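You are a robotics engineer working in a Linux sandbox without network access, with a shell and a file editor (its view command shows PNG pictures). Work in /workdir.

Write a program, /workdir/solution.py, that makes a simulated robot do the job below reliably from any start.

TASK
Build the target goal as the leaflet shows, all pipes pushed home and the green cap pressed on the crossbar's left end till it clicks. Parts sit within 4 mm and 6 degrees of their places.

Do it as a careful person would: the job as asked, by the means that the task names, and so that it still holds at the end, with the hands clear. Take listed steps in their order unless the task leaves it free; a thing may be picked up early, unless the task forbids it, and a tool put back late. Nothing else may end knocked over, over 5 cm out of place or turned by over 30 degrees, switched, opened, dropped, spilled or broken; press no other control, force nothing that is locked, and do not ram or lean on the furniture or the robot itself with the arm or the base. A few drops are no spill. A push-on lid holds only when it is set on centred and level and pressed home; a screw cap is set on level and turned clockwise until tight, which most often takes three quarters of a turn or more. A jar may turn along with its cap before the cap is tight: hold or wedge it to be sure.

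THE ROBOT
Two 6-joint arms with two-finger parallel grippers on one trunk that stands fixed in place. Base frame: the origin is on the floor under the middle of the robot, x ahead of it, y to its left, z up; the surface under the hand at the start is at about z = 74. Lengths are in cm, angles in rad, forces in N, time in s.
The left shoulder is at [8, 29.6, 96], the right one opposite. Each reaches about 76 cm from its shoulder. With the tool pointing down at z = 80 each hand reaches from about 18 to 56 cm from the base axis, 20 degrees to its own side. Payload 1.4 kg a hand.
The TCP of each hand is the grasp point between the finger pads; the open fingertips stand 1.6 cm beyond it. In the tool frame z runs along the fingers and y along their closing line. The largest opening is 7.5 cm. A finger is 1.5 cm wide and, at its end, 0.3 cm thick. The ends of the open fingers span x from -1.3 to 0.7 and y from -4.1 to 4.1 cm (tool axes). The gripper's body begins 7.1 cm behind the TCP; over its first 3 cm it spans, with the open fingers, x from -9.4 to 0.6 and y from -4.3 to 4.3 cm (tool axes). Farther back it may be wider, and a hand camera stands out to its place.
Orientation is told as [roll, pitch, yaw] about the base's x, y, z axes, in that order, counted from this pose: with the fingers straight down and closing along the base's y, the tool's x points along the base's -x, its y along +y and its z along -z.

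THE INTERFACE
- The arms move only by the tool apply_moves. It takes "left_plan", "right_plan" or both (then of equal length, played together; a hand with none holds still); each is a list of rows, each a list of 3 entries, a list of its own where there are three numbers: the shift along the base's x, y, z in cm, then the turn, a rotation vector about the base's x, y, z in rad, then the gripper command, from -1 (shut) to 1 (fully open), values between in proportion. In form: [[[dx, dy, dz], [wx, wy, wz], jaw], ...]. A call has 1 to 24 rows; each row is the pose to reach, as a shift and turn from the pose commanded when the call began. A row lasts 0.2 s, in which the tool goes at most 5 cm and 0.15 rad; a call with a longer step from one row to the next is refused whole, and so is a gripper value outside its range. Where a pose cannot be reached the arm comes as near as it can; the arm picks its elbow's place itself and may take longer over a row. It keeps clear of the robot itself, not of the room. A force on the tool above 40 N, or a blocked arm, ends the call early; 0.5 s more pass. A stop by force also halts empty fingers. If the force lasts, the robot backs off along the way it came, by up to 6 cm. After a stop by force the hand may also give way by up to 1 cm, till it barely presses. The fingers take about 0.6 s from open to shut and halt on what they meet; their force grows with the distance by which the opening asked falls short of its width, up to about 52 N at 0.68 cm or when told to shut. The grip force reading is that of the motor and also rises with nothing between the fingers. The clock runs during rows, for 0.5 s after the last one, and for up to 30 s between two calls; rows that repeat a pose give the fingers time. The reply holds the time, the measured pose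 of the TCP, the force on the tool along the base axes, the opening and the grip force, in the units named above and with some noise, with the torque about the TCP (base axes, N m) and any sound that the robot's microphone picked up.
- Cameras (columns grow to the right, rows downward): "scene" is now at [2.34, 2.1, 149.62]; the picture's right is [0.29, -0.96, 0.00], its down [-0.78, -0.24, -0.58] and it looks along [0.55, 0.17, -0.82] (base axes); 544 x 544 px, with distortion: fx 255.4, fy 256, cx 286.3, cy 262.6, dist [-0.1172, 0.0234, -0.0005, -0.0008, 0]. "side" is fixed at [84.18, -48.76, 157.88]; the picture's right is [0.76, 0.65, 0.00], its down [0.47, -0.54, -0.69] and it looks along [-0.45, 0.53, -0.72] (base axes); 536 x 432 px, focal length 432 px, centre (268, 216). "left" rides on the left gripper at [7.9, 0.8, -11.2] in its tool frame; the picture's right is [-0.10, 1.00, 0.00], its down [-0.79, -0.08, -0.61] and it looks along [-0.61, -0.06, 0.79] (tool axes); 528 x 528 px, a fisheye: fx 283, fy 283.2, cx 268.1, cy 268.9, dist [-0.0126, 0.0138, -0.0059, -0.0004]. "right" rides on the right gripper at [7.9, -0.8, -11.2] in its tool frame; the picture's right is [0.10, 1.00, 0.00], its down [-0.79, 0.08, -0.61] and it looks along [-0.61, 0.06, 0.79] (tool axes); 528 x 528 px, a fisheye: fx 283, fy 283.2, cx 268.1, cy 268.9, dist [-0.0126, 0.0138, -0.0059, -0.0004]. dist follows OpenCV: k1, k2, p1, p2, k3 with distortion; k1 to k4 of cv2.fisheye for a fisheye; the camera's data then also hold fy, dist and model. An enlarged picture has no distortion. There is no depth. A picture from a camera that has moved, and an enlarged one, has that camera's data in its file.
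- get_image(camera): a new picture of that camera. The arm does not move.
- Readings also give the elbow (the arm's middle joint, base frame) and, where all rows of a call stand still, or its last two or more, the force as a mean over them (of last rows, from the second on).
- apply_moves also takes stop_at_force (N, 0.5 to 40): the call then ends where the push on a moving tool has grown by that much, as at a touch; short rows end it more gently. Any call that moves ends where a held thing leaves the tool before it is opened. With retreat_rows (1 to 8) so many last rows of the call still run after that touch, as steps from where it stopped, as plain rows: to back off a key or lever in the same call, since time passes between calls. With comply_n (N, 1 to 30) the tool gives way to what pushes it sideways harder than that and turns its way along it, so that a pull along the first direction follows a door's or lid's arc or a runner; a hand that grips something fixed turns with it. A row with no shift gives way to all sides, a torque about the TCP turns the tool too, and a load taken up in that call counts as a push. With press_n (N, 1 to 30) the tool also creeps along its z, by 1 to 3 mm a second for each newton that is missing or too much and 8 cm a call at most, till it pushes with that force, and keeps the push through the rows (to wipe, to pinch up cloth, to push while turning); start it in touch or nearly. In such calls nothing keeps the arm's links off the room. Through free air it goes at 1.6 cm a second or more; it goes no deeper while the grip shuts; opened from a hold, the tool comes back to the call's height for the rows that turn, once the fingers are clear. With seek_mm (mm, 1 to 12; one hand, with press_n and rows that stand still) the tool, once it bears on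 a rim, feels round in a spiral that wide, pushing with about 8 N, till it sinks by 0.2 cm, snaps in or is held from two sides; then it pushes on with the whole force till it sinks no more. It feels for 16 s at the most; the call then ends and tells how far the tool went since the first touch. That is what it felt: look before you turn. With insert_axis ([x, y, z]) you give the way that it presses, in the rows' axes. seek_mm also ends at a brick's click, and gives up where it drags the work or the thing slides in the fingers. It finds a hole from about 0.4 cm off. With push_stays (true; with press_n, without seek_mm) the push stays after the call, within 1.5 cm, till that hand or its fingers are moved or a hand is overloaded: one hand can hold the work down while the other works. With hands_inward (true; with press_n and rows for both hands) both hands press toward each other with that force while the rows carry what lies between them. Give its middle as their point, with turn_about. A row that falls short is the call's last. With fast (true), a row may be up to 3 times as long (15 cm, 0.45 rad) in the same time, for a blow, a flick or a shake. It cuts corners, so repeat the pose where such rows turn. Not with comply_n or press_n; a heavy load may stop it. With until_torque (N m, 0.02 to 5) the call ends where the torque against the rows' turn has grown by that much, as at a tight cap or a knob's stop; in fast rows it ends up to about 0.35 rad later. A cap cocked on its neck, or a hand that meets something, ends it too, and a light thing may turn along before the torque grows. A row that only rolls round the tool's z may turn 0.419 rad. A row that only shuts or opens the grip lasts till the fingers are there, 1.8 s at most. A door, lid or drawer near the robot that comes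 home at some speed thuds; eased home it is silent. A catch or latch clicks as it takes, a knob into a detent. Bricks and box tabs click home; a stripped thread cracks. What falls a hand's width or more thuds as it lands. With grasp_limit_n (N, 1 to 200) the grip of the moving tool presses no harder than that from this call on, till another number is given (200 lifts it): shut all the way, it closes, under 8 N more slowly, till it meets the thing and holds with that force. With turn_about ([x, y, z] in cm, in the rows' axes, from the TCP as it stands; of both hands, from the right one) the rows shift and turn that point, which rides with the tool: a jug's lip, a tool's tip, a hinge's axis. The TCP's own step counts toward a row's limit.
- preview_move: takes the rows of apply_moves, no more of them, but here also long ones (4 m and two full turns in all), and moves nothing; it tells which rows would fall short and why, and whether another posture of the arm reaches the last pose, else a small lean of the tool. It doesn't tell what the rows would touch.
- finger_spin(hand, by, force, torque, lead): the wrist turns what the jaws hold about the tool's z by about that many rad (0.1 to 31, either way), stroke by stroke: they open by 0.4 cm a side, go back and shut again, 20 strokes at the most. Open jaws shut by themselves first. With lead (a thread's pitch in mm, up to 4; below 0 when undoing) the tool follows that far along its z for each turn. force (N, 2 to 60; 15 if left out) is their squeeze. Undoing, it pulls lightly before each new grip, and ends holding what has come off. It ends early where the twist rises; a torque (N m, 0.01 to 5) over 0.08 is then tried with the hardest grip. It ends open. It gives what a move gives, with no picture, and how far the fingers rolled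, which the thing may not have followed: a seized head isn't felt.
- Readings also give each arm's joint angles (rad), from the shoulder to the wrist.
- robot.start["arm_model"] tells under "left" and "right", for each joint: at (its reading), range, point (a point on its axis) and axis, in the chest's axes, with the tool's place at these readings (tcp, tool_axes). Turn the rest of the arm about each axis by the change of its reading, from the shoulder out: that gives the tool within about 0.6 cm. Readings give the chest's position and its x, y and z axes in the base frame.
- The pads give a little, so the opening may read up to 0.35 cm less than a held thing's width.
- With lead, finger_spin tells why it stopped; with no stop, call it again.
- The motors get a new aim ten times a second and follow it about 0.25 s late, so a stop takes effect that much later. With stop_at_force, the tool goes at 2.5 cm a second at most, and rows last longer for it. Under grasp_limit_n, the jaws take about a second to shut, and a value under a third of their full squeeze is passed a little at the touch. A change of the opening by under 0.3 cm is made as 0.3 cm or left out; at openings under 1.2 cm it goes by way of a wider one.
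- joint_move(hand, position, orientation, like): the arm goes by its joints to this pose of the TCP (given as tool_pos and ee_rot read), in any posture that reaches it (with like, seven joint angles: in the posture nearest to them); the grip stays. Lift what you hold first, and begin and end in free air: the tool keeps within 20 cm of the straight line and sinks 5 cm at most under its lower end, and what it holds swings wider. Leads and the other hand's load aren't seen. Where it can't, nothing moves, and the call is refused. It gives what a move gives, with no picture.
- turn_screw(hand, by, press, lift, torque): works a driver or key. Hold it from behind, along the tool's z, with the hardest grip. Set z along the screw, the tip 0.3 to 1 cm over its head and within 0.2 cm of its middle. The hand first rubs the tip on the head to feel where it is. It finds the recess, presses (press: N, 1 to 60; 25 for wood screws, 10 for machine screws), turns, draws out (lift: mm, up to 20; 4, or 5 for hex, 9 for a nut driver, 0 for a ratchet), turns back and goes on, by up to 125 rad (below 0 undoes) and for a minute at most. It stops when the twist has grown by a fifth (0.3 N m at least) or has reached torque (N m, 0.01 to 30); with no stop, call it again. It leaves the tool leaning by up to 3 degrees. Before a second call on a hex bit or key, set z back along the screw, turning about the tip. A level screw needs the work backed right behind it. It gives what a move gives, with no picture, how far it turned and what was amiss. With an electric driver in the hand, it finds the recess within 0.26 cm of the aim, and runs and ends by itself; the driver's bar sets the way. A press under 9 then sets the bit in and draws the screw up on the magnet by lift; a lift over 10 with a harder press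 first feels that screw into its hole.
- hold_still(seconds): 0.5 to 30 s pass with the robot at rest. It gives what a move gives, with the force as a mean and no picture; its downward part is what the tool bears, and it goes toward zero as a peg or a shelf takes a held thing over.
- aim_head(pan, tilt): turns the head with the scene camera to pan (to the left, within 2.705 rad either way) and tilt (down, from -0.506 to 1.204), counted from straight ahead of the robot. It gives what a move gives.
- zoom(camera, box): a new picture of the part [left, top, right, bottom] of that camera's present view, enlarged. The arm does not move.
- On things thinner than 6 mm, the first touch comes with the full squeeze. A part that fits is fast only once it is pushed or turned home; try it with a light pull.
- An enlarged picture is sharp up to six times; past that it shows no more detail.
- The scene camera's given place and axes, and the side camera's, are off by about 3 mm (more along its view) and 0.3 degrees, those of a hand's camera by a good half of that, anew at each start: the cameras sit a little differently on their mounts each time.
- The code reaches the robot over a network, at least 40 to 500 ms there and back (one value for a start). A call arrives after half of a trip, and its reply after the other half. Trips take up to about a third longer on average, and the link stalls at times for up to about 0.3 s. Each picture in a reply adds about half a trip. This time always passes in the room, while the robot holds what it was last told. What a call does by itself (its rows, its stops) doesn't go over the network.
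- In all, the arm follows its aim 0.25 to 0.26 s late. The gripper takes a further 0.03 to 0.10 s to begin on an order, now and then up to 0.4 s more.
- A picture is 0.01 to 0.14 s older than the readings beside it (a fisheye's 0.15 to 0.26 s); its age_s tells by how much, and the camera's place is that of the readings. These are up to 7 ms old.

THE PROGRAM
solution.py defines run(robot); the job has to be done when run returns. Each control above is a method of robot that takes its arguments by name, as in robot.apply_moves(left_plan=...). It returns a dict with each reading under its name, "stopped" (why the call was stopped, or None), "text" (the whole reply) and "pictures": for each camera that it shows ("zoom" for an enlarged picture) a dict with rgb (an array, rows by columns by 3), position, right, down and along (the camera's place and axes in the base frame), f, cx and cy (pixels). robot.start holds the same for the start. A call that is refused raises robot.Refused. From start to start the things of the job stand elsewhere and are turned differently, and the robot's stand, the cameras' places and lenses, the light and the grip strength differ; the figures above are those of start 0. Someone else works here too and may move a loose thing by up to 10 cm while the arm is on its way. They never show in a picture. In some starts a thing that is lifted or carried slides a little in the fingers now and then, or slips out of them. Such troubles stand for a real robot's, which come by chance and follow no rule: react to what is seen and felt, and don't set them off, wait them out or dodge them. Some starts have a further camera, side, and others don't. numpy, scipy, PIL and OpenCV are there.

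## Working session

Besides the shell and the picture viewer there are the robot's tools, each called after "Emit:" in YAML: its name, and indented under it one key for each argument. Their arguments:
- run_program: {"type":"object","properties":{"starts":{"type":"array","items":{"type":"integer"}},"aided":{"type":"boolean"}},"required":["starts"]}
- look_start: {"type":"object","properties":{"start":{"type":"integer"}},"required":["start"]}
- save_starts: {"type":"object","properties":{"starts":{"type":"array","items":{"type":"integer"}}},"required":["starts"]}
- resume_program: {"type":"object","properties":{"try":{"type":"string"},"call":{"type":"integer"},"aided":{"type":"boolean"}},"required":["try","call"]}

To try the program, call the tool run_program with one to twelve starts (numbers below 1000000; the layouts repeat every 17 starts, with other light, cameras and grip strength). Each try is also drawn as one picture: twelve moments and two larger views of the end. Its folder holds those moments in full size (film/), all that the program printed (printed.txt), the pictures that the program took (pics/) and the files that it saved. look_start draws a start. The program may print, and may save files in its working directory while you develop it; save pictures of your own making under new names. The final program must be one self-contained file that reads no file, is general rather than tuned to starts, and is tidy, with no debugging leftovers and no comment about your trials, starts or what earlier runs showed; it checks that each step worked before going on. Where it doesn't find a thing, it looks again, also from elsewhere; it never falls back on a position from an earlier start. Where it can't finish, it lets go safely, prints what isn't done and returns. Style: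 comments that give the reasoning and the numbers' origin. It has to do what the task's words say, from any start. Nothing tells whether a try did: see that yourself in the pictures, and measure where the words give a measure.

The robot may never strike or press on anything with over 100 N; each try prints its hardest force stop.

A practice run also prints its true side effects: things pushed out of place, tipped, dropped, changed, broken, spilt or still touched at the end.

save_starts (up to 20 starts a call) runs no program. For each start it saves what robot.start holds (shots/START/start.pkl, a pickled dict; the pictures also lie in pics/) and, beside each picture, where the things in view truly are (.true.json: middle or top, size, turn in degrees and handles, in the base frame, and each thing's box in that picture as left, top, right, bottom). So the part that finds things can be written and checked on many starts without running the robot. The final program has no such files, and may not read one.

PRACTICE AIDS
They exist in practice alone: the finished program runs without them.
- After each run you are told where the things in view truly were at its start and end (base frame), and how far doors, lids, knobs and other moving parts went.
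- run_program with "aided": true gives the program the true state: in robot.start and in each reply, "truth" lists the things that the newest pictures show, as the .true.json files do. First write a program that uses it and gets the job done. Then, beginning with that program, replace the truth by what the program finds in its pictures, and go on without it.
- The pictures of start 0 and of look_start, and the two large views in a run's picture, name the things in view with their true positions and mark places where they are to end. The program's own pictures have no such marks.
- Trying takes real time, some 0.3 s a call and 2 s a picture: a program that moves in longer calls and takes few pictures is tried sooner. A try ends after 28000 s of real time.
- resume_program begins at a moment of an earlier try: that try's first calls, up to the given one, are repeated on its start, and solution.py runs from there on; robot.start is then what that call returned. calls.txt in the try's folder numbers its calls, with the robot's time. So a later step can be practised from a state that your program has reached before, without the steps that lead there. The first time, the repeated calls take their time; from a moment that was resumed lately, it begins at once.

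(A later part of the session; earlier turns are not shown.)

```bash
cd /workdir && cat src/80_job.py
```

```text
# ======================================================================================
# Handling the parts.
# ======================================================================================

TRIES = 8                    # for each step
FIRM, LIGHT = 32, 4          # N for push fits (they take up to about 25) and for loose ones


class Seat:
    """Where a part belongs. It goes in along its own -z and takes `force` N to go home.

    `mouths` lists for each opening or pipe end that it meets: the host, the point of the host,
    and the point of the part that arrives there when `depth` cm are still to go. `play` is how
    far off it may arrive. `halfway` is a seat on its way in, where it rests for a new grasp."""

    def __init__(self, frame, mouths, depth, force, play, axes=np.eye(3), hands=("left", "right"), halfway=None):
        self.frame, self.axes, self.hands, self.halfway = frame, axes, hands, halfway
        self.depth, self.force, self.play = depth, force, play
        self.hosts, self.points, tips = zip(*mouths)
        self.tips = np.array(tips, float)
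        self.entry = depth + np.ptp(self.tips[:, 2])     # the way to go at the very first mouth

    @property
    def mouths(self):
        return np.array([apply(host.pose, point) for host, point in zip(self.hosts, self.points)])

    @property
    def pose(self):
        R, mouths = self.frame.pose[:3, :3] @ self.axes, self.mouths
        R = rot(swing(R @ (self.tips[-1] - self.tips[0]), mouths[-1] - mouths[0])) @ R
        return pose(mouths.mean(axis=0), R) @ shift(-self.tips.mean(axis=0) - self.depth * Z)

    @property
    def lift(self):
        return self.pose[:3, 2] * (self.entry + 2.5)

    def offset(self, part):
        """The part's shift and turn from its place, in the seat's axes."""
        T = inv(self.pose) @ part.pose
        return T[:3, 3], swing(Z, T[:3, 2]) if part.round else rotvec(T[:3, :3])

    def height(self, part):
        return self.offset(part)[0][2]

    def engages(self, part, lead=-0.2):
        """Whether the part is past the first mouth, or less than `lead` short of it."""
        place, tilt = self.offset(part)
        return part.known and -2 < place[2] < self.entry + lead and norm(place[:2]) < 3 and norm(tilt) < 0.2

    def bears(self, part):
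        """Whether the part is in far enough to be let go; a push fit grips after about 0.5 cm."""
        enough = min(self.depth - 0.7, np.inf if self.force == FIRM else 1.5)
        return self.engages(part) and (self.halfway or self).height(part) < enough

    def tie(self, part):
        """Takes in that a fitted part runs through its mouths, and that a push fit keeps its depth."""
        ways, inside = self.pose[:3, :3].T, self.depth
        if self.force < FIRM:
            ways, inside = ways[:2], inside - self.height(part)
        for host, point, tip in zip(self.hosts, self.points, self.tips):
            for way in ways @ host.pose[:3, :3]:
                part.pin([tip + inside * Z], host, way, way @ point, self.play)

    def in_line(self, part, height, aside=(0, 0)):
        """The part's pose when it is lined up and has this far to go."""
        goal = self.pose @ shift((*aside, height))
        if part.round:
            goal[:3, :3] = rot(swing(part.pose[:3, 2], goal[:3, 2])) @ part.pose[:3, :3]
        return goal


class Worker(Planner):
    seat = None              # the one that is being filled
    trouble = None           # what went wrong in the last try

    def review(self, view):
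        """Checks in a view from the head that things are where they were."""
        for part, result in self.orient(view, self.known).items():
            if result.share <= FITS and part.parent is None and self.in_sight(view, part) > 0.6:
                if self.measure(part, ["scene"]).share <= FITS:
                    part.lose()

    def survey(self):
        """Looks over the whole table with the head's camera for whatever is missing."""
        for arm in self.arms:
            self.park(arm)
        tiles = [self.snap("scene", [(45, y, TRAY)], 35) for y in (38, 0, -38)]
        for view in tiles:
            self.review(view)
        if not self.leaflet.known:       # its drawings could be taken for parts
            self.search(self.leaflet, [self.snap("scene")], 0.5)
        self.search_all(self.pieces, tiles)

    def overlook(self, arm, point, avoid):
        """Looks at a stretch of the table from a hand, which also teaches the arm's errors."""
        if self.face(arm, point, avoid, lowest=89):
            self.orient(self.snap(arm.name), self.known)
            if not all(part.known for part in self.pieces):
                distance = norm(point - arm.camera.pose[:3, 3])
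                self.search_all(self.pieces, [self.snap(arm.name, [point], 0.48 * distance)])

    def find(self, parts):
        """Makes sure that these parts are known: looks from the head, then from the hands."""
        if not all(part.known for part in self.pieces):
            self.survey()
        spots = [np.array([x, y, TRAY]) for x in (30, 55) for y in (48, 24, 1, -1, -24, -48)]
        for part in parts:
            last = [np.r_[apply(hint, part.middle)[:2], TRAY] for hint in part.hints[:1]]
            for spot in last + sorted(spots, key=lambda spot: sum(norm(spot - place) for place in last)):
                if not part.known:
                    arm = self.left if spot[1] > 0 else self.right
                    self.park(self.other(arm))
                    self.overlook(arm, spot, spot - self.scene.pose[:3, 3])
            if not part.known:
                raise Setback(f"the {part.name} is nowhere to be seen")

    def check_grip(self, arm):
        """Measures how a part sits in the fingers, between which it may have slid or swung."""
        if not arm.holds():
            raise Setback(f"the {arm.part.name} has slipped out")
        arm.part.unsettle(0.5)
        self.locate([self.snap(arm.name)], arm.part)

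    def measure(self, part, cameras):
        """Looks at the whole of a part, and returns its Fit."""
        part.unsettle(0.5)
        return self.locate([self.snap(name, apply(part.pose, part.skin), 3.5) for name in cameras], part)

    def tell_ends(self, cap, arm):
        """A cap's outline is the same either way round, but its bore is about half as bright as the
        rim around it, whereas its dome is nearly even."""
        view = self.snap(arm.name, [cap.centre], 5)
        sight = unit(apply(inv(cap.pose), view.eye) - cap.middle)
        dome_expected = sight[2] > 0
        rings = np.array([apply(cap.pose, dome_expected * CAP_HEIGHT * Z + r * ROUND[:, :3, 0]) for r in (0.85, 1.28)])
        seen = self.visible(arm.camera, rings[1], [cap])
        if abs(sight[2]) > 0.33 and seen.mean() > 0.5:
            darker = np.median(np.subtract(*sample(view.shades["black"], view.pixels(rings[:, seen]))))
            if (darker > 0.28) if dome_expected else (darker < 0.12):
                cap.relabel(cap.end_for_end)
                raise Setback(f"the {cap.name} is the other way round")

    def reach(self, arm, part, grasp):
        """Brings the open fingers around a part."""
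        part.tried.append(grasp.tool)
        arm.jaw = min(grasp.width + FINGER_ROOM, FULL_OPENING)
        self.travel(arm, arm.posture_for(backed(part.pose @ grasp.tool)))
        # Without the giver's view, an error between the hands would be taken for a shift in its fingers.
        cameras = [arm.name, part.holder.name] if part.holder else [arm.name]
        for attempt in range(5):
            result = self.measure(part, cameras[:1] if attempt else cameras)
            if result.share < (FITS if part.hints else ABSENT) and not (attempt or part.parent):
                part.lose()
                raise Setback(f"the {part.name} is not where it was")
            if "cap" in part.name and part.was_lost and result.share > FITS:
                self.tell_ends(part, arm)
            tool = part.pose @ grasp.tool
            if part.parent is None:          # keep the fingertips off the table
                lowest = apply(tool, fingers_skin(round(arm.jaw, 1)))[:, 2].min()
                tool = shift(Z * max(self.floor(part) + 0.25 - lowest, 0)) @ tool
            distance, angle = gap(arm.hand.pose, tool)
            if distance < 0.12 + 0.06 * attempt and angle < 2 * DEG:
                return
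            if distance * attempt > 2.4 and part.holder:     # one hand is only pushing the other away
                break
            if not attempt and gap(arm.hand.pose, backed(tool))[0] > 0.5:
                self.glide(arm, backed(tool))
            self.glide(arm, tool, 1.0)
        if gap(arm.hand.pose, tool)[0] > 0.8:
            raise Setback(f"something keeps the fingers from the {part.name}")

    def close(self, arm, part, grasp):
        self.grip(arm, 0, part.kind.squeeze)
        arm.width, arm.anchor = grasp.width, arm.motors
        if not arm.holds():
            if part.hints:       # something else may have been taken for it
                part.lose()
            raise Setback(f"the fingers missed the {part.name}")
        part.attach(arm.hand)
        part.holder, arm.part = arm, part
        part.hints, part.refuted = [], []
        if part.fitted:          # the goal holds it, and the hand gives way
            part.loosen(0.1, 0)
            return
        # The closing fingers centre the part and square it up between their pads.
        part.loosen((0.05, 0.3, 0.05), np.array([2, 0.7, 2]) * DEG, arm.hand.pose)
        marks = apply(grasp.tool, [(0, 0, 0), (3, 0, 0), (0, 0, 3)])
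        part.pin(marks * Z if part.round else marks, arm.hand, Y, 0, 0.06)
        part.as_grasped = part.value

    def let_go(self, arm):
        """Opens the fingers and draws the hand back, as far as the joints allow."""
        part, arm.part = arm.part, None
        if part and part.holder is arm:
            part.holder = None
            part.attach(self.frame if part.fitted else None)
        self.grip(arm, arm.opening + FINGER_ROOM)
        ways = [backed(arm.hand.pose, share * STANDOFF) for share in (1, 0.75, 0.5)]
        self.glide(arm, max(ways, key=lambda T: min(arm.leeway(arm.posture_for(T)), 0.03)))

    def pick(self, part, arm, grasp, twin):
        self.park(self.other(arm))
        part.relabel(twin)
        self.reach(arm, part, grasp)
        self.close(arm, part, grasp)
        low, high = arm.hand.pose, shift(self.lift(part)) @ arm.hand.pose
        self.glide(arm, high, 0.8)
        if high[2, 3] - arm.hand.pose[2, 3] > 2.6:       # the heaviest part draws a hand down by under 2 cm
            self.glide(arm, low, 0.8)
            self.let_go(arm)
            raise Setback(f"the {part.name} does not come free")
        self.check_grip(arm)

    def hand_over(self, part, posture, grasp, twin):
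        giver, taker = part.holder, self.other(part.holder)
        self.park(taker)
        self.travel(giver, posture)
        part.relabel(twin)
        self.reach(taker, part, grasp)
        self.close(taker, part, grasp)
        self.let_go(giver)
        self.check_grip(taker)
        self.park(giver)

    def put(self, part, spot):
        arm = part.holder
        self.travel(arm, arm.posture_for(shift(3 * Z) @ spot @ inv(part.value)))
        self.check_grip(arm)
        self.glide(arm, spot @ inv(part.value), 0.5)
        self.let_go(arm)

    def set_down(self, part):
        """Lays a held part on a free spot of the table: if need be just as it hangs in the hand,
        and from as high as the fingertips stand beyond it."""
        arm, obstacles = part.holder, self.obstacles(skip=[part])
        held = Grasp(inv(part.value), arm.width, 0)
        hanging = [pose(R=tool_axes(0, pitch)) @ part.value for pitch in (0, 0.5)]
        self.park(self.other(arm))
        for height, rest in itertools.product((0, 1.6), part.kind.rests + hanging):
            for spot in [shift(height * Z) @ spot for spot in self.free_spots(part, rest)]:
                _, twin = self.stance(arm, part, held, spot, 3 * Z, obstacles, TABLE, 0.07)
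                if twin is not None:
                    return self.put(part, spot @ twin)
        raise Setback(f"no place to set the {part.name} down")

    def bring(self, part, seat):
        """Gets a part into a hand that can fit it."""
        actions = {"pick": self.pick, "pass": self.hand_over, "put": self.put, "set down": self.set_down}
        for _ in range(8):
            action, *details = self.route(part, seat)
            if action == "fit":
                return part.relabel(inv(details[0]))
            actions[action](part, *details)
        raise Setback(f"no grasp of the {part.name} suits its place")

    def steer(self, part, goal, lever, slant):
        """Makes a small move of a held part. Each joint that moves adds its scatter, so only
        those are used that are worth it. A turn counts like the shift that it gives at `lever`;
        an error along the goal's z counts less, and `slant` skews that direction."""
        arm, T = part.holder, part.pose
        weights = np.diag([1, 1, 0.3, lever, lever, 0.5 if part.round else lever])
        weights[:2, 2] = -slant
        weights = weights @ np.kron(np.eye(2), goal[:3, :3].T)
        J = weights @ arm.twists(arm.q, T[:3, 3])
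        miss = weights @ np.r_[goal[:3, 3] - T[:3, 3], rotvec(goal[:3, :3] @ T[:3, :3].T)]
        options = []
        for used in itertools.product((0, 1), repeat=6):
            K = J * used
            step = np.linalg.solve(K.T @ K + 0.3 * np.eye(6), K.T @ miss)
            options.append((np.sum((miss - K @ step) ** 2) + np.sum((K * SCATTER) ** 2) / 2, tuple(step)))
        _, step = min(options[1:])
        step = np.clip(step, np.minimum(arm.low + 0.04 - arm.q, 0), np.maximum(arm.high - 0.04 - arm.q, 0))
        self.follow(arm, np.linspace(arm.q, arm.q + step, int(norm(step * LEVERS) / 0.4) + 2)[1:])

    def watch(self, part, seat, cameras):
        """Looks at a held part and the mouths of its seat; tells whether both were made out."""
        goal = [other for other in self.known if other.fitted]
        for other in goal[1:]:
            other.unsettle(0.3)
        stretch = np.outer((-2, np.clip(seat.height(part) - seat.depth + 1.5, 4, 7)), seat.pose[:3, 2])
        views = [self.snap(name, mouth + stretch, 2.5) for name, mouth in itertools.product(cameras, seat.mouths)]
        around = [item for view in views for item in self.orient(view, goal).items()]
        hosts = [item for item in around if item[0] in seat.hosts] or around     # the part may hide them
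        result = overall(self.refit(views, [part], part.unsettle).values())
        return result.points and result.share > FITS and any(seen.share > FITS for _, seen in hosts)

    @staticmethod
    def sweep(part, seat, force):
        """The bodies of an arm that has a part home, and where its command lies when it pushes.
        The robot refuses a command that would bring the arms together, even if it is only a push."""
< truncated lines 291-371 >
....press(part, seat, force)
            # At full strength the links bend by about 1.3 cm, which the readings take for depth.
            to_go = seat.height(part) + 1.3 * force / strength
            if self.clicked:
                break
            if before - seat.height(part) > 0.5 and before > -0.3:
                moved_at = force
            elif force >= most or to_go < 0.3 and force >= max(moved_at + 8, least):
                break
            else:
                force = min(force + 4, most)
        self.press(part, seat, force / 4)
        self.press(part, seat, 0)

    def take_hold(self, part, arms, away, push, to_go=0.0):
        """Grips a part that is on the goal, ready to push it so far against the direction `away`."""
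        obstacles, home = self.obstacles(skip=[part]), shift(-to_go * away) @ part.pose
        options = [(*self.stance(arm, part, grasp, home, (to_go + 0.5) * away, obstacles, 0, 0.07, push), arm, grasp)
                   for arm in arms for grasp in self.useful_grasps(part)]
        # A grasp near the outer end leaves the most room, also for the other hand.
        _, twin, arm, grasp = min(options, key=lambda o: o[0] - 0.1 * apply(home, o[3].tool[:3, 3] * Z) @ away)
        if twin is None:
            raise Setback(f"no hand can hold the {part.name}")
        if not self.other(arm).part:
            self.park(self.other(arm))
        grasp = grasp._replace(tool=twin @ grasp.tool)
        self.reach(arm, part, grasp)
        self.close(arm, part, grasp)

    def inspect(self, part, seat, cameras):
        """Checks that a part that has been let go sits in its place, well within 4 mm and 6 degrees."""
        # Its end was hard to see between the fingers, so its depth is measured anew.
        part.loosen((0.1, 0.1, 0.3 + abs(seat.height(part)) / 2), 1 * DEG, seat.pose)
        if self.measure(part, cameras).share < ABSENT:
            part.lose()
            raise Setback(f"the {part.name} is not where it was put")
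        place, tilt = seat.offset(part)
        # A target that has tipped against the side of its slot is worth one more try.
        most_tilt = 2.7 if "target" in part.name and not self.setbacks else 5
        if place[2] > 0.25 or norm(place[:2]) > 0.45 or norm(tilt) > most_tilt * DEG:
            raise Setback(f"the {part.name} is not home")

    def insert(self, part, seat):
        """Takes a part from wherever it is, perhaps half way in, as far into a seat as it goes freely.
        Returns the names of the cameras that show it there."""
        axis, host = seat.pose[:3, 2], seat.hosts[0]
        if not seat.engages(part):
            self.bring(part, seat)
        elif not part.holder:
            hands = [arm for arm in self.arms if arm.name in seat.hands]
            self.take_hold(part, hands, axis, seat.force, max(seat.height(part), 0))
        arm = part.holder
        if not seat.engages(part):
            if not host.holder:
                self.park(self.other(arm))
            # In a new posture the hand may be 2 cm off, so it stops farther out if it can.
            tool = shift(seat.lift) @ seat.pose @ inv(part.value)
            far, near = arm.posture_for(shift(1.5 * axis) @ tool), arm.posture_for(tool)
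            self.travel(arm, far if arm.leeway(far) > 0.05 else near)
        # The crossbar slides freely in the tees, so the other hand holds it against the cap.
        if host.name == "crossbar" and not host.holder:
            self.take_hold(host, [self.other(arm)], -axis, seat.force)
        for other in self.known:
            if other.parent is self.frame:
                other.unsettle()
        self.check_grip(arm)
        cameras = self.post_helper(part, seat, LIGHT)
        if seat.height(part) > seat.depth - 0.2:
            self.enter(part, seat, cameras)
        if seat.force < FIRM:
            self.slide(part, seat, 0)
        return cameras

    def install(self, part, seat):
        """Takes a part all the way home, and checks that it stays there."""
        if seat.halfway and not seat.engages(part):
            self.insert(part, seat.halfway)
            if not seat.bears(part):
                raise Setback(f"the {part.name} sticks")
            self.let_go(part.holder)
        cameras = self.insert(part, seat)
        arm, helper, host = part.holder, self.other(part.holder), seat.hosts[0]
        if self.clearance(helper, helper.q[None], helper.jaw, self.sweep(part, seat, seat.force))[0, 0] < 1.8:
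            cameras = self.post_helper(part, seat, seat.force)
        if seat.force:
            self.push_home(part, seat, FIRM if host.holder or self.setbacks else 0)
        arm.hand.loosen(0.1, 0.3 * DEG)
        self.measure(part, cameras)
        if not seat.bears(part) or host.holder and not self.clicked:
            raise Setback(f"the {part.name} does not go home")
        self.let_go(arm)
        self.inspect(part, seat, cameras)
        part.fitted, part.seat = True, seat
        part.attach(self.frame)
        if host.holder:
            self.let_go(host.holder)

    def lean(self, top):
        """How far the part on top of a post is from standing over the post's socket."""
        place = apply(inv(self.frame.pose), top.centre) - 0.06 * X     # it looks that much farther back than it is
        return self.frame.pose[:3, :2] @ (place[:2] - np.sign(place[:2]) * (HALF_DEPTH, HALF_WIDTH))

    def gauge(self, arms=()):
        """Measures the whole goal anew. The head sees it from the front. Each of these hands first
        goes to see it from its own side, and from far enough to see a post from top to bottom."""
        goal, middle = [part for part in self.known if part.fitted], self.frame.centre + 8 * Z
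        flanks = {arm: apply(self.frame.pose, (-2, arm.side * HALF_WIDTH, 12)) for arm in self.arms}
        for arm in arms:
            if self.face(arm, flanks[arm], self.frame.pose[:3, 0], lowest=84, nearest=30):
                self.orient(self.snap(arm.name), self.known)
        for part in goal[1:]:
            part.loosen((0.1, 0.1, 0.02), 1 * DEG, shift((*part.centre[:2], TABLE + SOCKET_FLOOR)))
        for part in goal[1:]:
            part.seat.tie(part)
        self.orient(self.snap("scene", [middle], 20), goal)
        for arm in self.arms:
            arm.hand.loosen(0.2, 0.5 * DEG)      # an arm bends when it pulls
            self.orient(self.snap(arm.name, [flanks[arm]], 13), goal)

    def ease(self, top):
        """Sets a post upright by a pull that grows till it moves. It also bears down on the post,
        or else the light goal would slide or tip first."""
        self.take_hold(top, self.arms, Z, push=0)
        top.attach(self.frame)
        arm, pull, frame_at = top.holder, np.zeros(3), self.frame.centre

        def strain():
            self.send({arm: [arm.aim(arm.anchor) + arm.strain(arm.q, pull - 6 * Z, top.centre)] * 2})

        strain()
        self.gauge([self.other(arm)])
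        for _ in range(8):
            if norm(self.lean(top)) < 0.1 or norm(pull) > 10 or norm(self.frame.centre - frame_at) > 0.5:
                break
            # The readings tell when to pause. Play and bending show in them too, so the cameras decide.
            upright = arm.hand.pose[:3, 3] - self.lean(top)
            for _ in range(8):
                to_go = (upright - arm.hand.pose[:3, 3]) * (1, 1, 0)
                if norm(to_go) > 0.05:
                    pull += 0.3 * unit(to_go)
                    strain()
            self.gauge()
        self.let_go(arm)

    def straighten(self):
        """A post can lean by 3 degrees in its socket and stays as it was last pushed, which may take
        its top over 4 mm from its place. Setting one right may move another, so all are checked again."""
        self.gauge(self.arms)
        top = max(self.fitted("black cap") + self.fitted("tee"), key=lambda top: norm(self.lean(top)))
        if norm(self.lean(top)) > 0.16 + 0.02 * self.setbacks:
            self.ease(top)
            raise Setback(f"the post under a {top.name} may still lean")

    def withdraw(self, part, seat):
        """Draws a held part back from a seat that it didn't go into, as far as the arm can."""
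        if self.measure(part, [part.holder.name, "scene"]).share < ABSENT:
            part.rewind()
            self.measure(part, [part.holder.name, "scene"])
        with contextlib.suppress(Setback):
            self.slide(part, seat, seat.entry + 2.5)
        if "cap" in part.name and part.was_lost:     # its ends look alike, so it may be the other one
            part.relabel(part.end_for_end)

    def recover(self):
        """After a setback: notes what has slipped out, and gets both arms free to move."""
        seat = self.seat
        for arm in self.arms:
            if arm.part:
                self.grip(arm, 0, arm.part.kind.squeeze)      # this also ends any push
        for arm in self.arms:
            part = arm.part
            if part and part.holder is arm and not part.fitted:
                if not arm.holds():
                    part.lose()
                    part.hints.append(seat.pose)
                elif not seat.bears(part):
                    if seat.engages(part, 2):
                        self.withdraw(part, seat)
                    continue
            if arm.jaw == 0:
                self.let_go(arm)

    def persist(self, action, *details):
        """Carries out one step, trying again after each setback; tells whether it worked."""
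        self.clicked = False
        for self.setbacks in range(TRIES):
            try:
                if self.trouble:
                    self.recover()
                action(*details)
                self.trouble = None
                return True
            except (Setback, self.robot.Refused, ValueError) as trouble:     # the last from a degenerate fit
                self.trouble = str(trouble) or "a call was refused"
        print("A step keeps failing:", self.trouble)
        return False

    def add(self, name, seat):
        """Looks whether things have been moved, and fits the nearest part of that name."""
        self.seat = seat
        like = [part for part in self.parts if part.name == name and not part.fitted]
        self.review(self.snap("scene", [part.centre for part in self.pieces], 10))
        self.find([self.frame] + like)
        self.install(min(like, key=lambda part: (not part.holder, norm(part.centre - seat.mouths[0]))), seat)

    def prepare(self):
        """Finds all parts, and lets each hand see them from two sides."""
        self.read(self.robot.aim_head(pan=0.0, tilt=1.0))
        self.snap("scene")
        self.find(self.pieces)
        for arm in self.arms:
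            self.orient(self.snap(arm.name), self.known)
            for aside, avoid in ((0, X), (27, Y)):
                self.overlook(arm, self.frame.centre + arm.side * aside * Y + 3 * Z, avoid)
            self.park(arm)
        self.find(self.pieces)

    def fitted(self, name):
        """The parts of that name on the goal, from left to right."""
        return sorted((p for p in self.parts if p.name == name and p.fitted), key=lambda p: -p.centre[1])

    def steps(self):
        """The leaflet's steps in order: yields a part's name and its seat."""
        frame, fitted, origin = self.frame, self.fitted, np.zeros(3)

        def sockets(name, x):
            for y in (HALF_WIDTH, -HALF_WIDTH):
                yield name, Seat(frame, [(frame, (x, y, SOCKET_TOP), origin)], SOCKET_TOP - SOCKET_FLOOR, FIRM, 0.08)

        def posts(name, host, length, depth, force, play):
            for pipe in fitted(host):
                yield name, Seat(frame, [(pipe, length * Z, origin)], depth, force, play)

        yield from sockets("short pipe", HALF_DEPTH)
        tops = [(pipe, SHORT * Z, y * Y) for pipe, y in zip(fitted("short pipe"), (HALF_WIDTH, -HALF_WIDTH))]
        yield "net", Seat(frame, tops, SOCKET_FLOOR + SHORT - SOCKET_TOP, LIGHT, 0.12)
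        yield from posts("black cap", "short pipe", SHORT, CAP_DEPTH, FIRM, 0.08)
        # The tall target goes in last, as it would be in the way of the hand.
        for colour, y in (("yellow", SLOT_PITCH), ("orange", -SLOT_PITCH), ("blue", 0)):
            yield colour + " target", Seat(frame, [(frame, (SLOT_X, y, SLOT_TOP), origin)], SLOT_TOP - PLATE, 8, 0.06)
        yield from sockets("long pipe", -HALF_DEPTH)
        yield from posts("pad", "long pipe", LONG, SOCKET_FLOOR + LONG - SOCKET_TOP, LIGHT, 0.12)
        yield from posts("tee", "long pipe", LONG, TEE_DEPTH, FIRM, 0.08)
        # No one grasp spans the crossbar's whole way, so it is let go where it balances in the right tee.
        # It is never pushed, as that would tip the posts.
        (left, right), mouth, along = fitted("tee"), (0, -TEE_HALF, TEE_AXIS), rot(X * np.pi / 2)
        halfway = Seat(frame, [(right, mouth, origin)], BAR_BALANCE + TEE_HALF, 0, 0.12, along, ["right"])
        barrels = [(left, mouth, origin), (right, mouth, 2 * HALF_WIDTH * Z)]
        yield "crossbar", Seat(frame, barrels, BAR_SHAFT - 2 * HALF_WIDTH, 0, 0.12, along, ["right"], halfway)
        free_end = (fitted("crossbar")[0], origin, origin)
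        yield "green cap", Seat(frame, [free_end], CAP_DEPTH, FIRM, 0.08, along.T, ["left"])

    def assemble(self):
        """Carries out all steps, and tells whether they worked. A black cap that has been moved in
        among the targets may be out of reach till they are gone; nothing is built on it, so it can wait."""
        put_off = []
        for name, seat in self.steps():
            if not self.persist(self.add, name, seat):
                if name != "black cap" or any(arm.part for arm in self.arms):
                    return False
                put_off.append((name, seat))
        return all(self.persist(self.add, *step) for step in put_off)

    def stand_back(self):
        """Empties both hands and draws them back."""
        for arm in self.arms:
            if arm.part:
                self.set_down(arm.part)
        for arm in self.arms:
            self.park(arm)

    def missing(self):
        """The names of the parts that were never fitted, or that the head no longer sees on the goal."""
        view = self.snap("scene", [self.frame.centre + 8 * Z], 22)
        results = self.orient(view, self.known)
        gone = [part for part, result in results.items() if result.share < ABSENT and self.in_sight(view, part) > 0.6]
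        return [part.name for part in self.pieces if not part.fitted or part in gone]


def run(robot):
    worker = Worker(robot)
    done = worker.persist(worker.prepare) and worker.assemble() and worker.persist(worker.straighten)
    if not worker.persist(worker.stand_back):
        print("The hands may not be clear.")
    if missing := worker.missing():
        print("Not fitted:", ", ".join(missing))
    elif done:
        print("The goal is built, and the green cap has clicked.")
```

```bash
cd /workdir && sed -n 286,375p src/80_job.py; cat src/60_room.py
```

```text
    @staticmethod
    def sweep(part, seat, force):
        """The bodies of an arm that has a part home, and where its command lies when it pushes.
        The robot refuses a command that would bring the arms together, even if it is only a push."""
        arm = part.holder
        home = arm.posture_for(seat.in_line(part, 0) @ inv(part.value))
        way, at = -seat.pose[:3, 2], seat.pose[:3, 3]
        strain = min(force, arm.strength(home, way, at)) * arm.strain(home, way, at)
        return [body for share in (0, 0.5, 1) for body in arm.bodies(home + share * strain)]

    def post_helper(self, part, seat, force):
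        """Sends the other hand to watch the seat; returns the names of the cameras to use."""
        arm, helper, mouth = part.holder, self.other(part.holder), seat.mouths[0]
        if helper.part:
            return [arm.name, "scene"]
        if helper is self.right:
            mouth = seat.mouths[-1]
        # A hand doesn't see the far end of the crossbar that it holds.
        cameras = [arm.name, "scene"] if part.name == "crossbar" else [arm.name]
        sights = [mouth - self.cameras[name].pose[:3, 3] for name in cameras]
        if not self.face(helper, mouth, sights, self.sweep(part, seat, force)):
            self.park(helper)
            return [arm.name, "scene"]
        self.orient(self.snap(helper.name), self.known)
        return cameras + [helper.name]

    def enter(self, part, seat, cameras):
        """Lines a held part up just short of a mouth and puts it in."""
        arm = part.holder
        lever = max(4.0, norm(seat.tips, axis=1).max())
        pokes = 0
        for attempt in range(16):
            if not self.watch(part, seat, cameras):
                part.rewind()
                if not self.watch(part, seat, cameras):
                    raise Setback(f"the {part.name} cannot be made out at its place")
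            place, tilt = seat.offset(part)
            height = place[2] - seat.depth
            # A push fit takes only 0.1 to 0.4 cm freely.
            if height < (-0.1 if pokes > 1 and seat.force == FIRM else -0.2) and norm(place[:2]) < 0.3:
                return
            # The surest way in is an arc of one shoulder joint alone, aimed through the mouth,
            # unless the part already runs in another mouth.
            arcs = arm.twists(arm.q, part.pose[:3, 3])[:3, :2].T @ seat.pose[:3, :3]
            arc = max(arcs, key=lambda way: abs(unit(way)[2]))
            slant = arc[:2] / arc[2] if norm(arc[:2]) < 0.8 * abs(arc[2]) and not seat.halfway else np.zeros(2)
            # If it keeps landing on the rim the pictures mislead, so it feels round in a spiral.
            aside = 0.08 * np.sqrt(max(pokes - 1, 0)) * rot(2.4 * pokes * Z)[:2, 0]
            misses = (place + np.cross(tilt, seat.tips))[:, :2] - slant * height - aside
            error = max(norm(misses, axis=1).max() / seat.play, norm(tilt) / (2 * DEG))
            ready = height < 0.8 and error < 1 + attempt / 8
            aim = -0.6 if ready else max(0.35, height / 3)
            self.steer(part, seat.in_line(part, seat.depth + aim, slant * aim + aside), lever, slant)
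            pokes += ready
            if ready and seat.force and seat.height(part) > seat.depth - 0.4:
                self.press(part, seat, LIGHT)
        raise Setback(f"the {part.name} does not go in")

    def press(self, part, seat, force):
        """Leans on a held part with a force along its seat, and keeps it in line."""
        arm = part.holder
        q = arm.posture_for(seat.in_line(part, seat.height(part)) @ inv(part.value))
        push, at = -force * seat.pose[:3, 2], part.pose[:3, 3]
        commands = {arm: arm.aim(arm.motors_for(q, arm.slack)) + arm.strain(q, push, at)}
        if backer := seat.hosts[0].holder:
            commands[backer] = backer.aim(backer.anchor) + backer.strain(backer.q, -push, at)
        self.send({a: [*np.linspace(a.command, goal, 4)[1:], goal, goal] for a, goal in commands.items()})

    def slide(self, part, seat, until):
        """Moves a loosely fitting part along its seat, a short way at a time, unless it is stopped."""
        for _ in range(14):
            goal = np.clip(until, seat.height(part) - 3, seat.height(part) + 3)
            self.glide(part.holder, seat.in_line(part, goal) @ inv(part.value), 0.6)
            if goal == until or abs(seat.height(part) - goal) > 1:
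                return

    def push_home(self, part, seat, least):
        """Raises the push whenever the part stops, till it stands at its full depth under well
        more than it took to move it, and eases off again."""
        way, at = seat.pose[:3, 2], seat.pose[:3, 3]
        strength = min(arm.strength(arm.q, way, at) for arm in self.arms if arm.part)
        force, moved_at, most = 4, 4, min(seat.force, strength)
        for _ in range(30):
            before = seat.height(part)
            self.press(part, seat, force)
            # At full strength the links bend by about 1.3 cm, which the readings take for depth.
            to_go = seat.height(part) + 1.3 * force / strength
            if self.clicked:
                break
# ======================================================================================
# The room: where things are, as the cameras tell it.
# ======================================================================================

PLATFORM = 16.5              # front of the robot's platform; the table begins a little beyond it
ROBOT_BODY = [box((-20, PLATFORM), (-46, 46), (0, 88)), Tube((0, 0, 80), (0, 0, 160), 4)]    # with the mast
PLACES = np.array(list(itertools.product(range(14, 96), range(-72, 73), [0.0])))    # all within reach


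class Room(Rig):
    def __init__(self, robot):
        super().__init__(robot)
        pictures = robot.start["pictures"]
        self.rng = np.random.default_rng(0)
        self.head = Node(self.belief, camera_pose(pictures["scene"]), np.zeros(6))
        self.scene = Node(self.belief, np.eye(4), sigmas((0.3, 0.3, 0.5), 0.3 * DEG), self.head)
        self.cameras = {"scene": self.scene, "left": self.left.camera, "right": self.right.camera}
        self.lenses = {name: Lens(pictures[name]) for name in self.cameras}
        self.balances = {name: white_balance(pictures[name]) for name in self.cameras}
        self.parts = [Part(self.belief, name, kind) for name, kind in kit()]
        self.leaflet, *self.pieces = self.parts
        self.frame = self.pieces[0]
        self.frame.fitted = True
        self.supports = {}       # each part's cradles or holder, which stay when it is taken
        self.wall = 50.0         # on the left, at least a hand's width beyond where parts are laid out

    @property
    def known(self):
        return [part for part in self.parts if part.known and (self.frame.known or not part.fitted)]

    @property
    def stands(self):
        return [stand for stands in self.supports.values() for stand in stands]

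    def blockers(self, camera):
        """All that can hide something from a camera: (owner, pose, solids, growth)."""
        result = [(part, part.pose, part.solids, 0.03) for part in self.known]
        result += [(None, *fixed, 0) for fixed in self.stands + [(np.eye(4), ROBOT_BODY[:1])]]
        for arm in self.arms:
            (T, gripper), limbs = arm.bodies()
            result.append((arm, *limbs, 0.5))
            if camera is arm.camera:     # the palm and fingers hide things from it, but not its own body
                result += [(camera, T, gripper[:3], 0.5), (arm, T, gripper[5:], 0.25)]
            else:
                result.append((arm, T, gripper, 0.3))
        return result

    def snap(self, name, points=None, margin=1.0):
        """A new view from a camera, enlarged to the points and so many cm around them."""
        camera, lens = self.cameras[name], self.lenses[name]
        half = np.inf
        if points is not None:
            local = apply(inv(camera.pose), points)
            uv = lens.project(local)
            palm = [b[1:] for b in self.blockers(camera) if b[0] is camera]
            inside = lens.shows(uv) & ~hidden(np.array(points), camera.pose[:3, 3], palm)
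            if inside.any():
                low, high = uv[inside].min(axis=0), uv[inside].max(axis=0)
                half = (high - low).max() / 2 + margin * lens.f[0] / norm(local, axis=1).mean()
        if half > 0.27 * lens.size[0]:
            picture = self.robot.get_image(camera=name)["pictures"][name]
        else:
            half = int(max(half, lens.size[0] / 12))     # sharp up to six times
            u, v = np.clip((low + high) / 2, half, lens.size - half).astype(int).tolist()
            picture = self.robot.zoom(camera=name, box=[u - half, v - half, u + half, v + half])["pictures"]["zoom"]
        if name == "scene":
            self.head.value = camera_pose(picture)
        return View(picture, camera, self.balances[name])

    def study(self, views, parts):
        """Fits parts to views taken from where the cameras now are; returns each one's Fit."""
        parts = [p for p in parts if any(v.shows(v.pixels(apply(p.pose, p.skin))).any() for v in views)]
        return fit(self.belief, views, parts, self.blockers, self.rng)

    def visible(self, camera, points, ignore=()):
        """Which points nothing hides from a camera."""
        return ~hidden(points, camera.pose[:3, 3], [b[1:] for b in self.blockers(camera) if b[0] not in ignore])

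    def claimed(self, view, points, part):
        """Which points line up with something else of the part's colour, which would look the same."""
        if part.hints and part.name == "green cap":      # it may have rolled onto the plate
            return np.zeros(len(points), bool)
        alike = [(p.pose, [s for s in p.solids if s.colour == part.colour], 0.2) for p in self.known if p is not part]
        return hidden(2 * points - view.eye, view.eye, alike)

    def in_sight(self, view, part):
        """The share of a part that a view shows."""
        points = apply(part.pose, part.skin)
        return np.mean(view.shows(view.pixels(points)) & self.visible(view.camera, points, [part]))

    def refit(self, views, parts, unsettle):
        """As study(), but a fit can lock on to the wrong edges, and things do shift. So it supposes
        in turn hardly any shift, a common one and a big one, and keeps what suits best."""
        saved, trials = self.belief.save(), []
        for scale, handicap, enough in ((0.15, 0, 1.15), (1, 0.02, 0.8), (6, 0.2, 0)):
            self.belief.restore(saved)
            unsettle(scale)
            results = self.study(views, parts)
            share, worst, _ = overall(results.values())
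            trials.append((share + worst / 2 - handicap, self.belief.save(), results))
            score, state, results = max(trials, key=first)
            if score > enough or not results:
                break
        self.belief.restore(state)
        return results

    def orient(self, view, parts):
        """Finds where a camera is among parts that rest, allowing for a nudge to the frame."""
        def unsettle(scale):
            self.frame.loosen(np.array([0.15, 0.15, 0.01]) * scale, Z * 0.6 * DEG * scale)
            for arm in self.arms:
                if view.camera is arm.camera or arm.part and arm.part.fitted:
                    arm.hand.loosen(WANDER[:3] * scale, WANDER[3:] * scale)

        return self.refit([view], parts, unsettle)

    def locate(self, views, part):
        """Measures where a part is among others; returns the Fit of the part."""
        saved, others = self.belief.save(), [other for other in self.known if other is not part]
        landmarks = sum(len(self.orient(view, others)) for view in views)
        result = overall(self.refit(views, [part], part.unsettle).values())
        if result.share <= FITS and 0 < landmarks < 3:       # a mere glimpse of them may have misled
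            self.belief.restore(saved)
            result = overall(self.refit(views, [part], part.unsettle).values())
        return result

    def guesses(self, view, part, rest):
        """Tries a part that rests this way at all places that show its colour, and at all turns.
        Returns the poses that suit a view best, each with its cost."""
        lying = abs(rest[2, 2]) < 0.5
        floor = (TABLE + TRAY) / 2 if part.kind.grasps else TABLE
        height = CRADLE if part.is_pipe and lying else floor - apply(rest, part.skin)[:, 2].min()
        pivot = apply(rest, part.solids[0].centre)
        rest, marks = shift((*-pivot[:2], height)) @ rest, PLACES + Z * (pivot[2] + height)
        uv = view.pixels(marks)
        keep = view.shows(uv)
        if not keep.any():
            return []
        scale = view.f[0] / norm(marks[keep].mean(axis=0) - view.eye)     # pixels per cm
        coloured = cv2.dilate(view.colour(part.colour), np.ones((int(1.5 * scale) + 1,) * 2))
        keep &= coloured.ravel()[view.index(uv)] > 0.5
        places = PLACES[keep][self.visible(view.camera, marks[keep]) & ~self.claimed(view, marks[keep], part)]
        # Within a cell of 20 cm, the outline looks much the same everywhere.
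        cells = [places[(places // 20 == cell).all(axis=1)] for cell in np.unique(places // 20, axis=0)]
        middle = PLACES[np.argmin(norm(uv - view.size / 2, axis=1))]
        radius = norm(apply(rest, part.skin)[:, :2], axis=1).max()
        turns = 1 if part.round and not lying else int(6 + 3 * radius) * 2 + 1
        trials = []
        for T in pose(R=spin(Z, np.arange(turns) * 2 * np.pi / turns)) @ rest:
            edges = Edges(view, part, T=shift(middle) @ T, spacing=scale * part.reach / 12)
            pick = self.rng.permutation(np.flatnonzero(edges.outline))[:60]
            if len(pick):
                trials += [trial for cell in cells for trial in best_places(edges, pick, T, cell, scale)]
        best = []
        for cost, T in sorted(trials, key=first)[:400]:
            gaps = (gap(B @ shift(part.middle), T @ shift(part.middle)) for _, B in best)
            if len(best) < 6 and not any(distance < 2.5 and angle < 1.2 for distance, angle in gaps):
                best.append((cost, T))
        return best

    def trace(self, view, part, T):
        """The edges, closely spaced, that a part at this pose would show among all other things."""
        return Edges(view, part, [b[1:] for b in self.blockers(view.camera) if b[0] is not part], T, spacing=3)

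    def wrong_way_round(self, view, bar):
        """Whether the crossbar has its collar at the other end. Nearly all of its outline fits either
        way, so only the sides next to its ends count; where few are seen, their share tends to a half."""
        def share(T):
            edges = self.trace(view, bar, T)
            sides = edges.ends & (np.abs(edges.tangents[:, 2]) > 0.9)
            return (edges.found()[sides].sum() + 1.5) / (sides.sum() + 3) if sides.any() else 0.5

        return share(bar.pose @ bar.end_for_end) > 2 * share(bar.pose) + 0.2

    def suppose(self, part, T, view):
        """Puts a part near a pose and fits it to a view; returns how convincing that is, 0 to 1."""
        part.place(inv(view.camera.pose) @ T, view.camera)     # a guess shares its camera's errors
        part.attach(None)
        part.loosen((0.6, 0.6, 3), (0.3, 0.3, 0.6 / part.reach), shift(part.centre))
        # The frame stands on the table, a part there or on a tray, and a lost one on anything.
        height, tilt = (0.9 if part.hints else 0.3, 0.01) if part.kind.grasps else (0.08, 1e-4)
        motion = adjoint(shift(-part.centre)) @ part.motion()
        self.belief.observe(motion[2:5], np.zeros(3), (height, tilt, tilt))
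        part.known = True
        if part.hints and part.kind.grasps:      # it may lie aslant
            results = self.refit([view], [part], lambda k: part.loosen(0, k * DEG * (X + Y), shift(part.centre)))
        else:
            self.note_support(part)
            results = self.study([view], [part])
        result = results.get(part, Fit(0, 0, 0))
        edges = self.trace(view, part, part.pose)
        rim = edges.outline
        others = [p for p in self.known if p is not part and not (p.fitted and part.hints)]
        if result.share <= FITS or rim.sum() < 10 or any(part.pierces(p) or p.pierces(part) for p in others):
            return 0
        if part.name == "crossbar" and self.wrong_way_round(view, part):
            return 0
        claimed = self.claimed(view, apply(part.pose, edges.points[rim]), part)
        contrast = edges.contrast(edges.uv[None, rim], 3, rim)[0]
        if part.hints:
            if claimed.mean() > 0.65:
                return 0
            contrast = np.where(edges.mouths[rim], edges.found()[rim], contrast)     # these are dark inside
        contrast *= ~claimed
        seen = self.in_sight(view, part)
        return (np.mean([*result[:2], contrast.mean(), worst_side(contrast, edges.normal[rim])])
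                * min(0.4 + seen, 0.85 + 0.15 * seen))

    def search(self, part, views, least):
        """Looks for a part in some views, and marks it as known if it scores at least so much."""
        rests = part.kind.rests if part.hints else part.kind.rests[:1]
        guesses = sorted([(cost - 2 * part.odds(T), T, view) for view in views for rest in rests
                          for cost, T in self.guesses(view, part, rest)], key=first)
        guesses = guesses[:9] + [(0, T, view) for T in part.hints for view in views]
        if part.name == "crossbar":
            guesses += [(0, T @ part.end_for_end, view) for _, T, view in guesses[:2]]
        saved, supports, trials = self.belief.save(), self.supports.copy(), []
        for _, T, view in guesses:
            trials.append((self.suppose(part, T, view) + part.odds(part.pose), part.pose, view))
            self.belief.restore(saved)
            part.known, self.supports = False, supports.copy()
        trials.sort(key=first, reverse=True)
        part.known = any(self.suppose(part, T, view) > 0 for score, T, view in trials if score > least)
        if part.known and not part.was_lost:
            self.wall = max(self.wall, part.centre[1] + 11)

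    def search_all(self, parts, views):
        """Clear finds are taken first, so that a short pipe isn't seen in a piece of a longer one."""
        for least, part in itertools.product((0.58, 0.35), parts):
            if not part.known:
                self.search(part, views, least)

    def note_support(self, part):
        """Cradles and holders look just like the tray, so their places follow from the parts'."""
        T = part.pose
        if "target" in part.name:
            self.supports[part] = [(pose(T[:3, 3] * (1, 1, 0), rot(Z * heading(T[:3, 0]))), holder_shape())]
        elif part.is_pipe:
            inset = 4.2 if part.name == "crossbar" else 2.0
            self.supports[part] = [(pose(apply(T, Z * at) * (1, 1, 0), rot(Z * heading(T[:3, 2]))), cradle_shape())
                                   for at in (inset, 2 * part.middle[2] - inset)]
```

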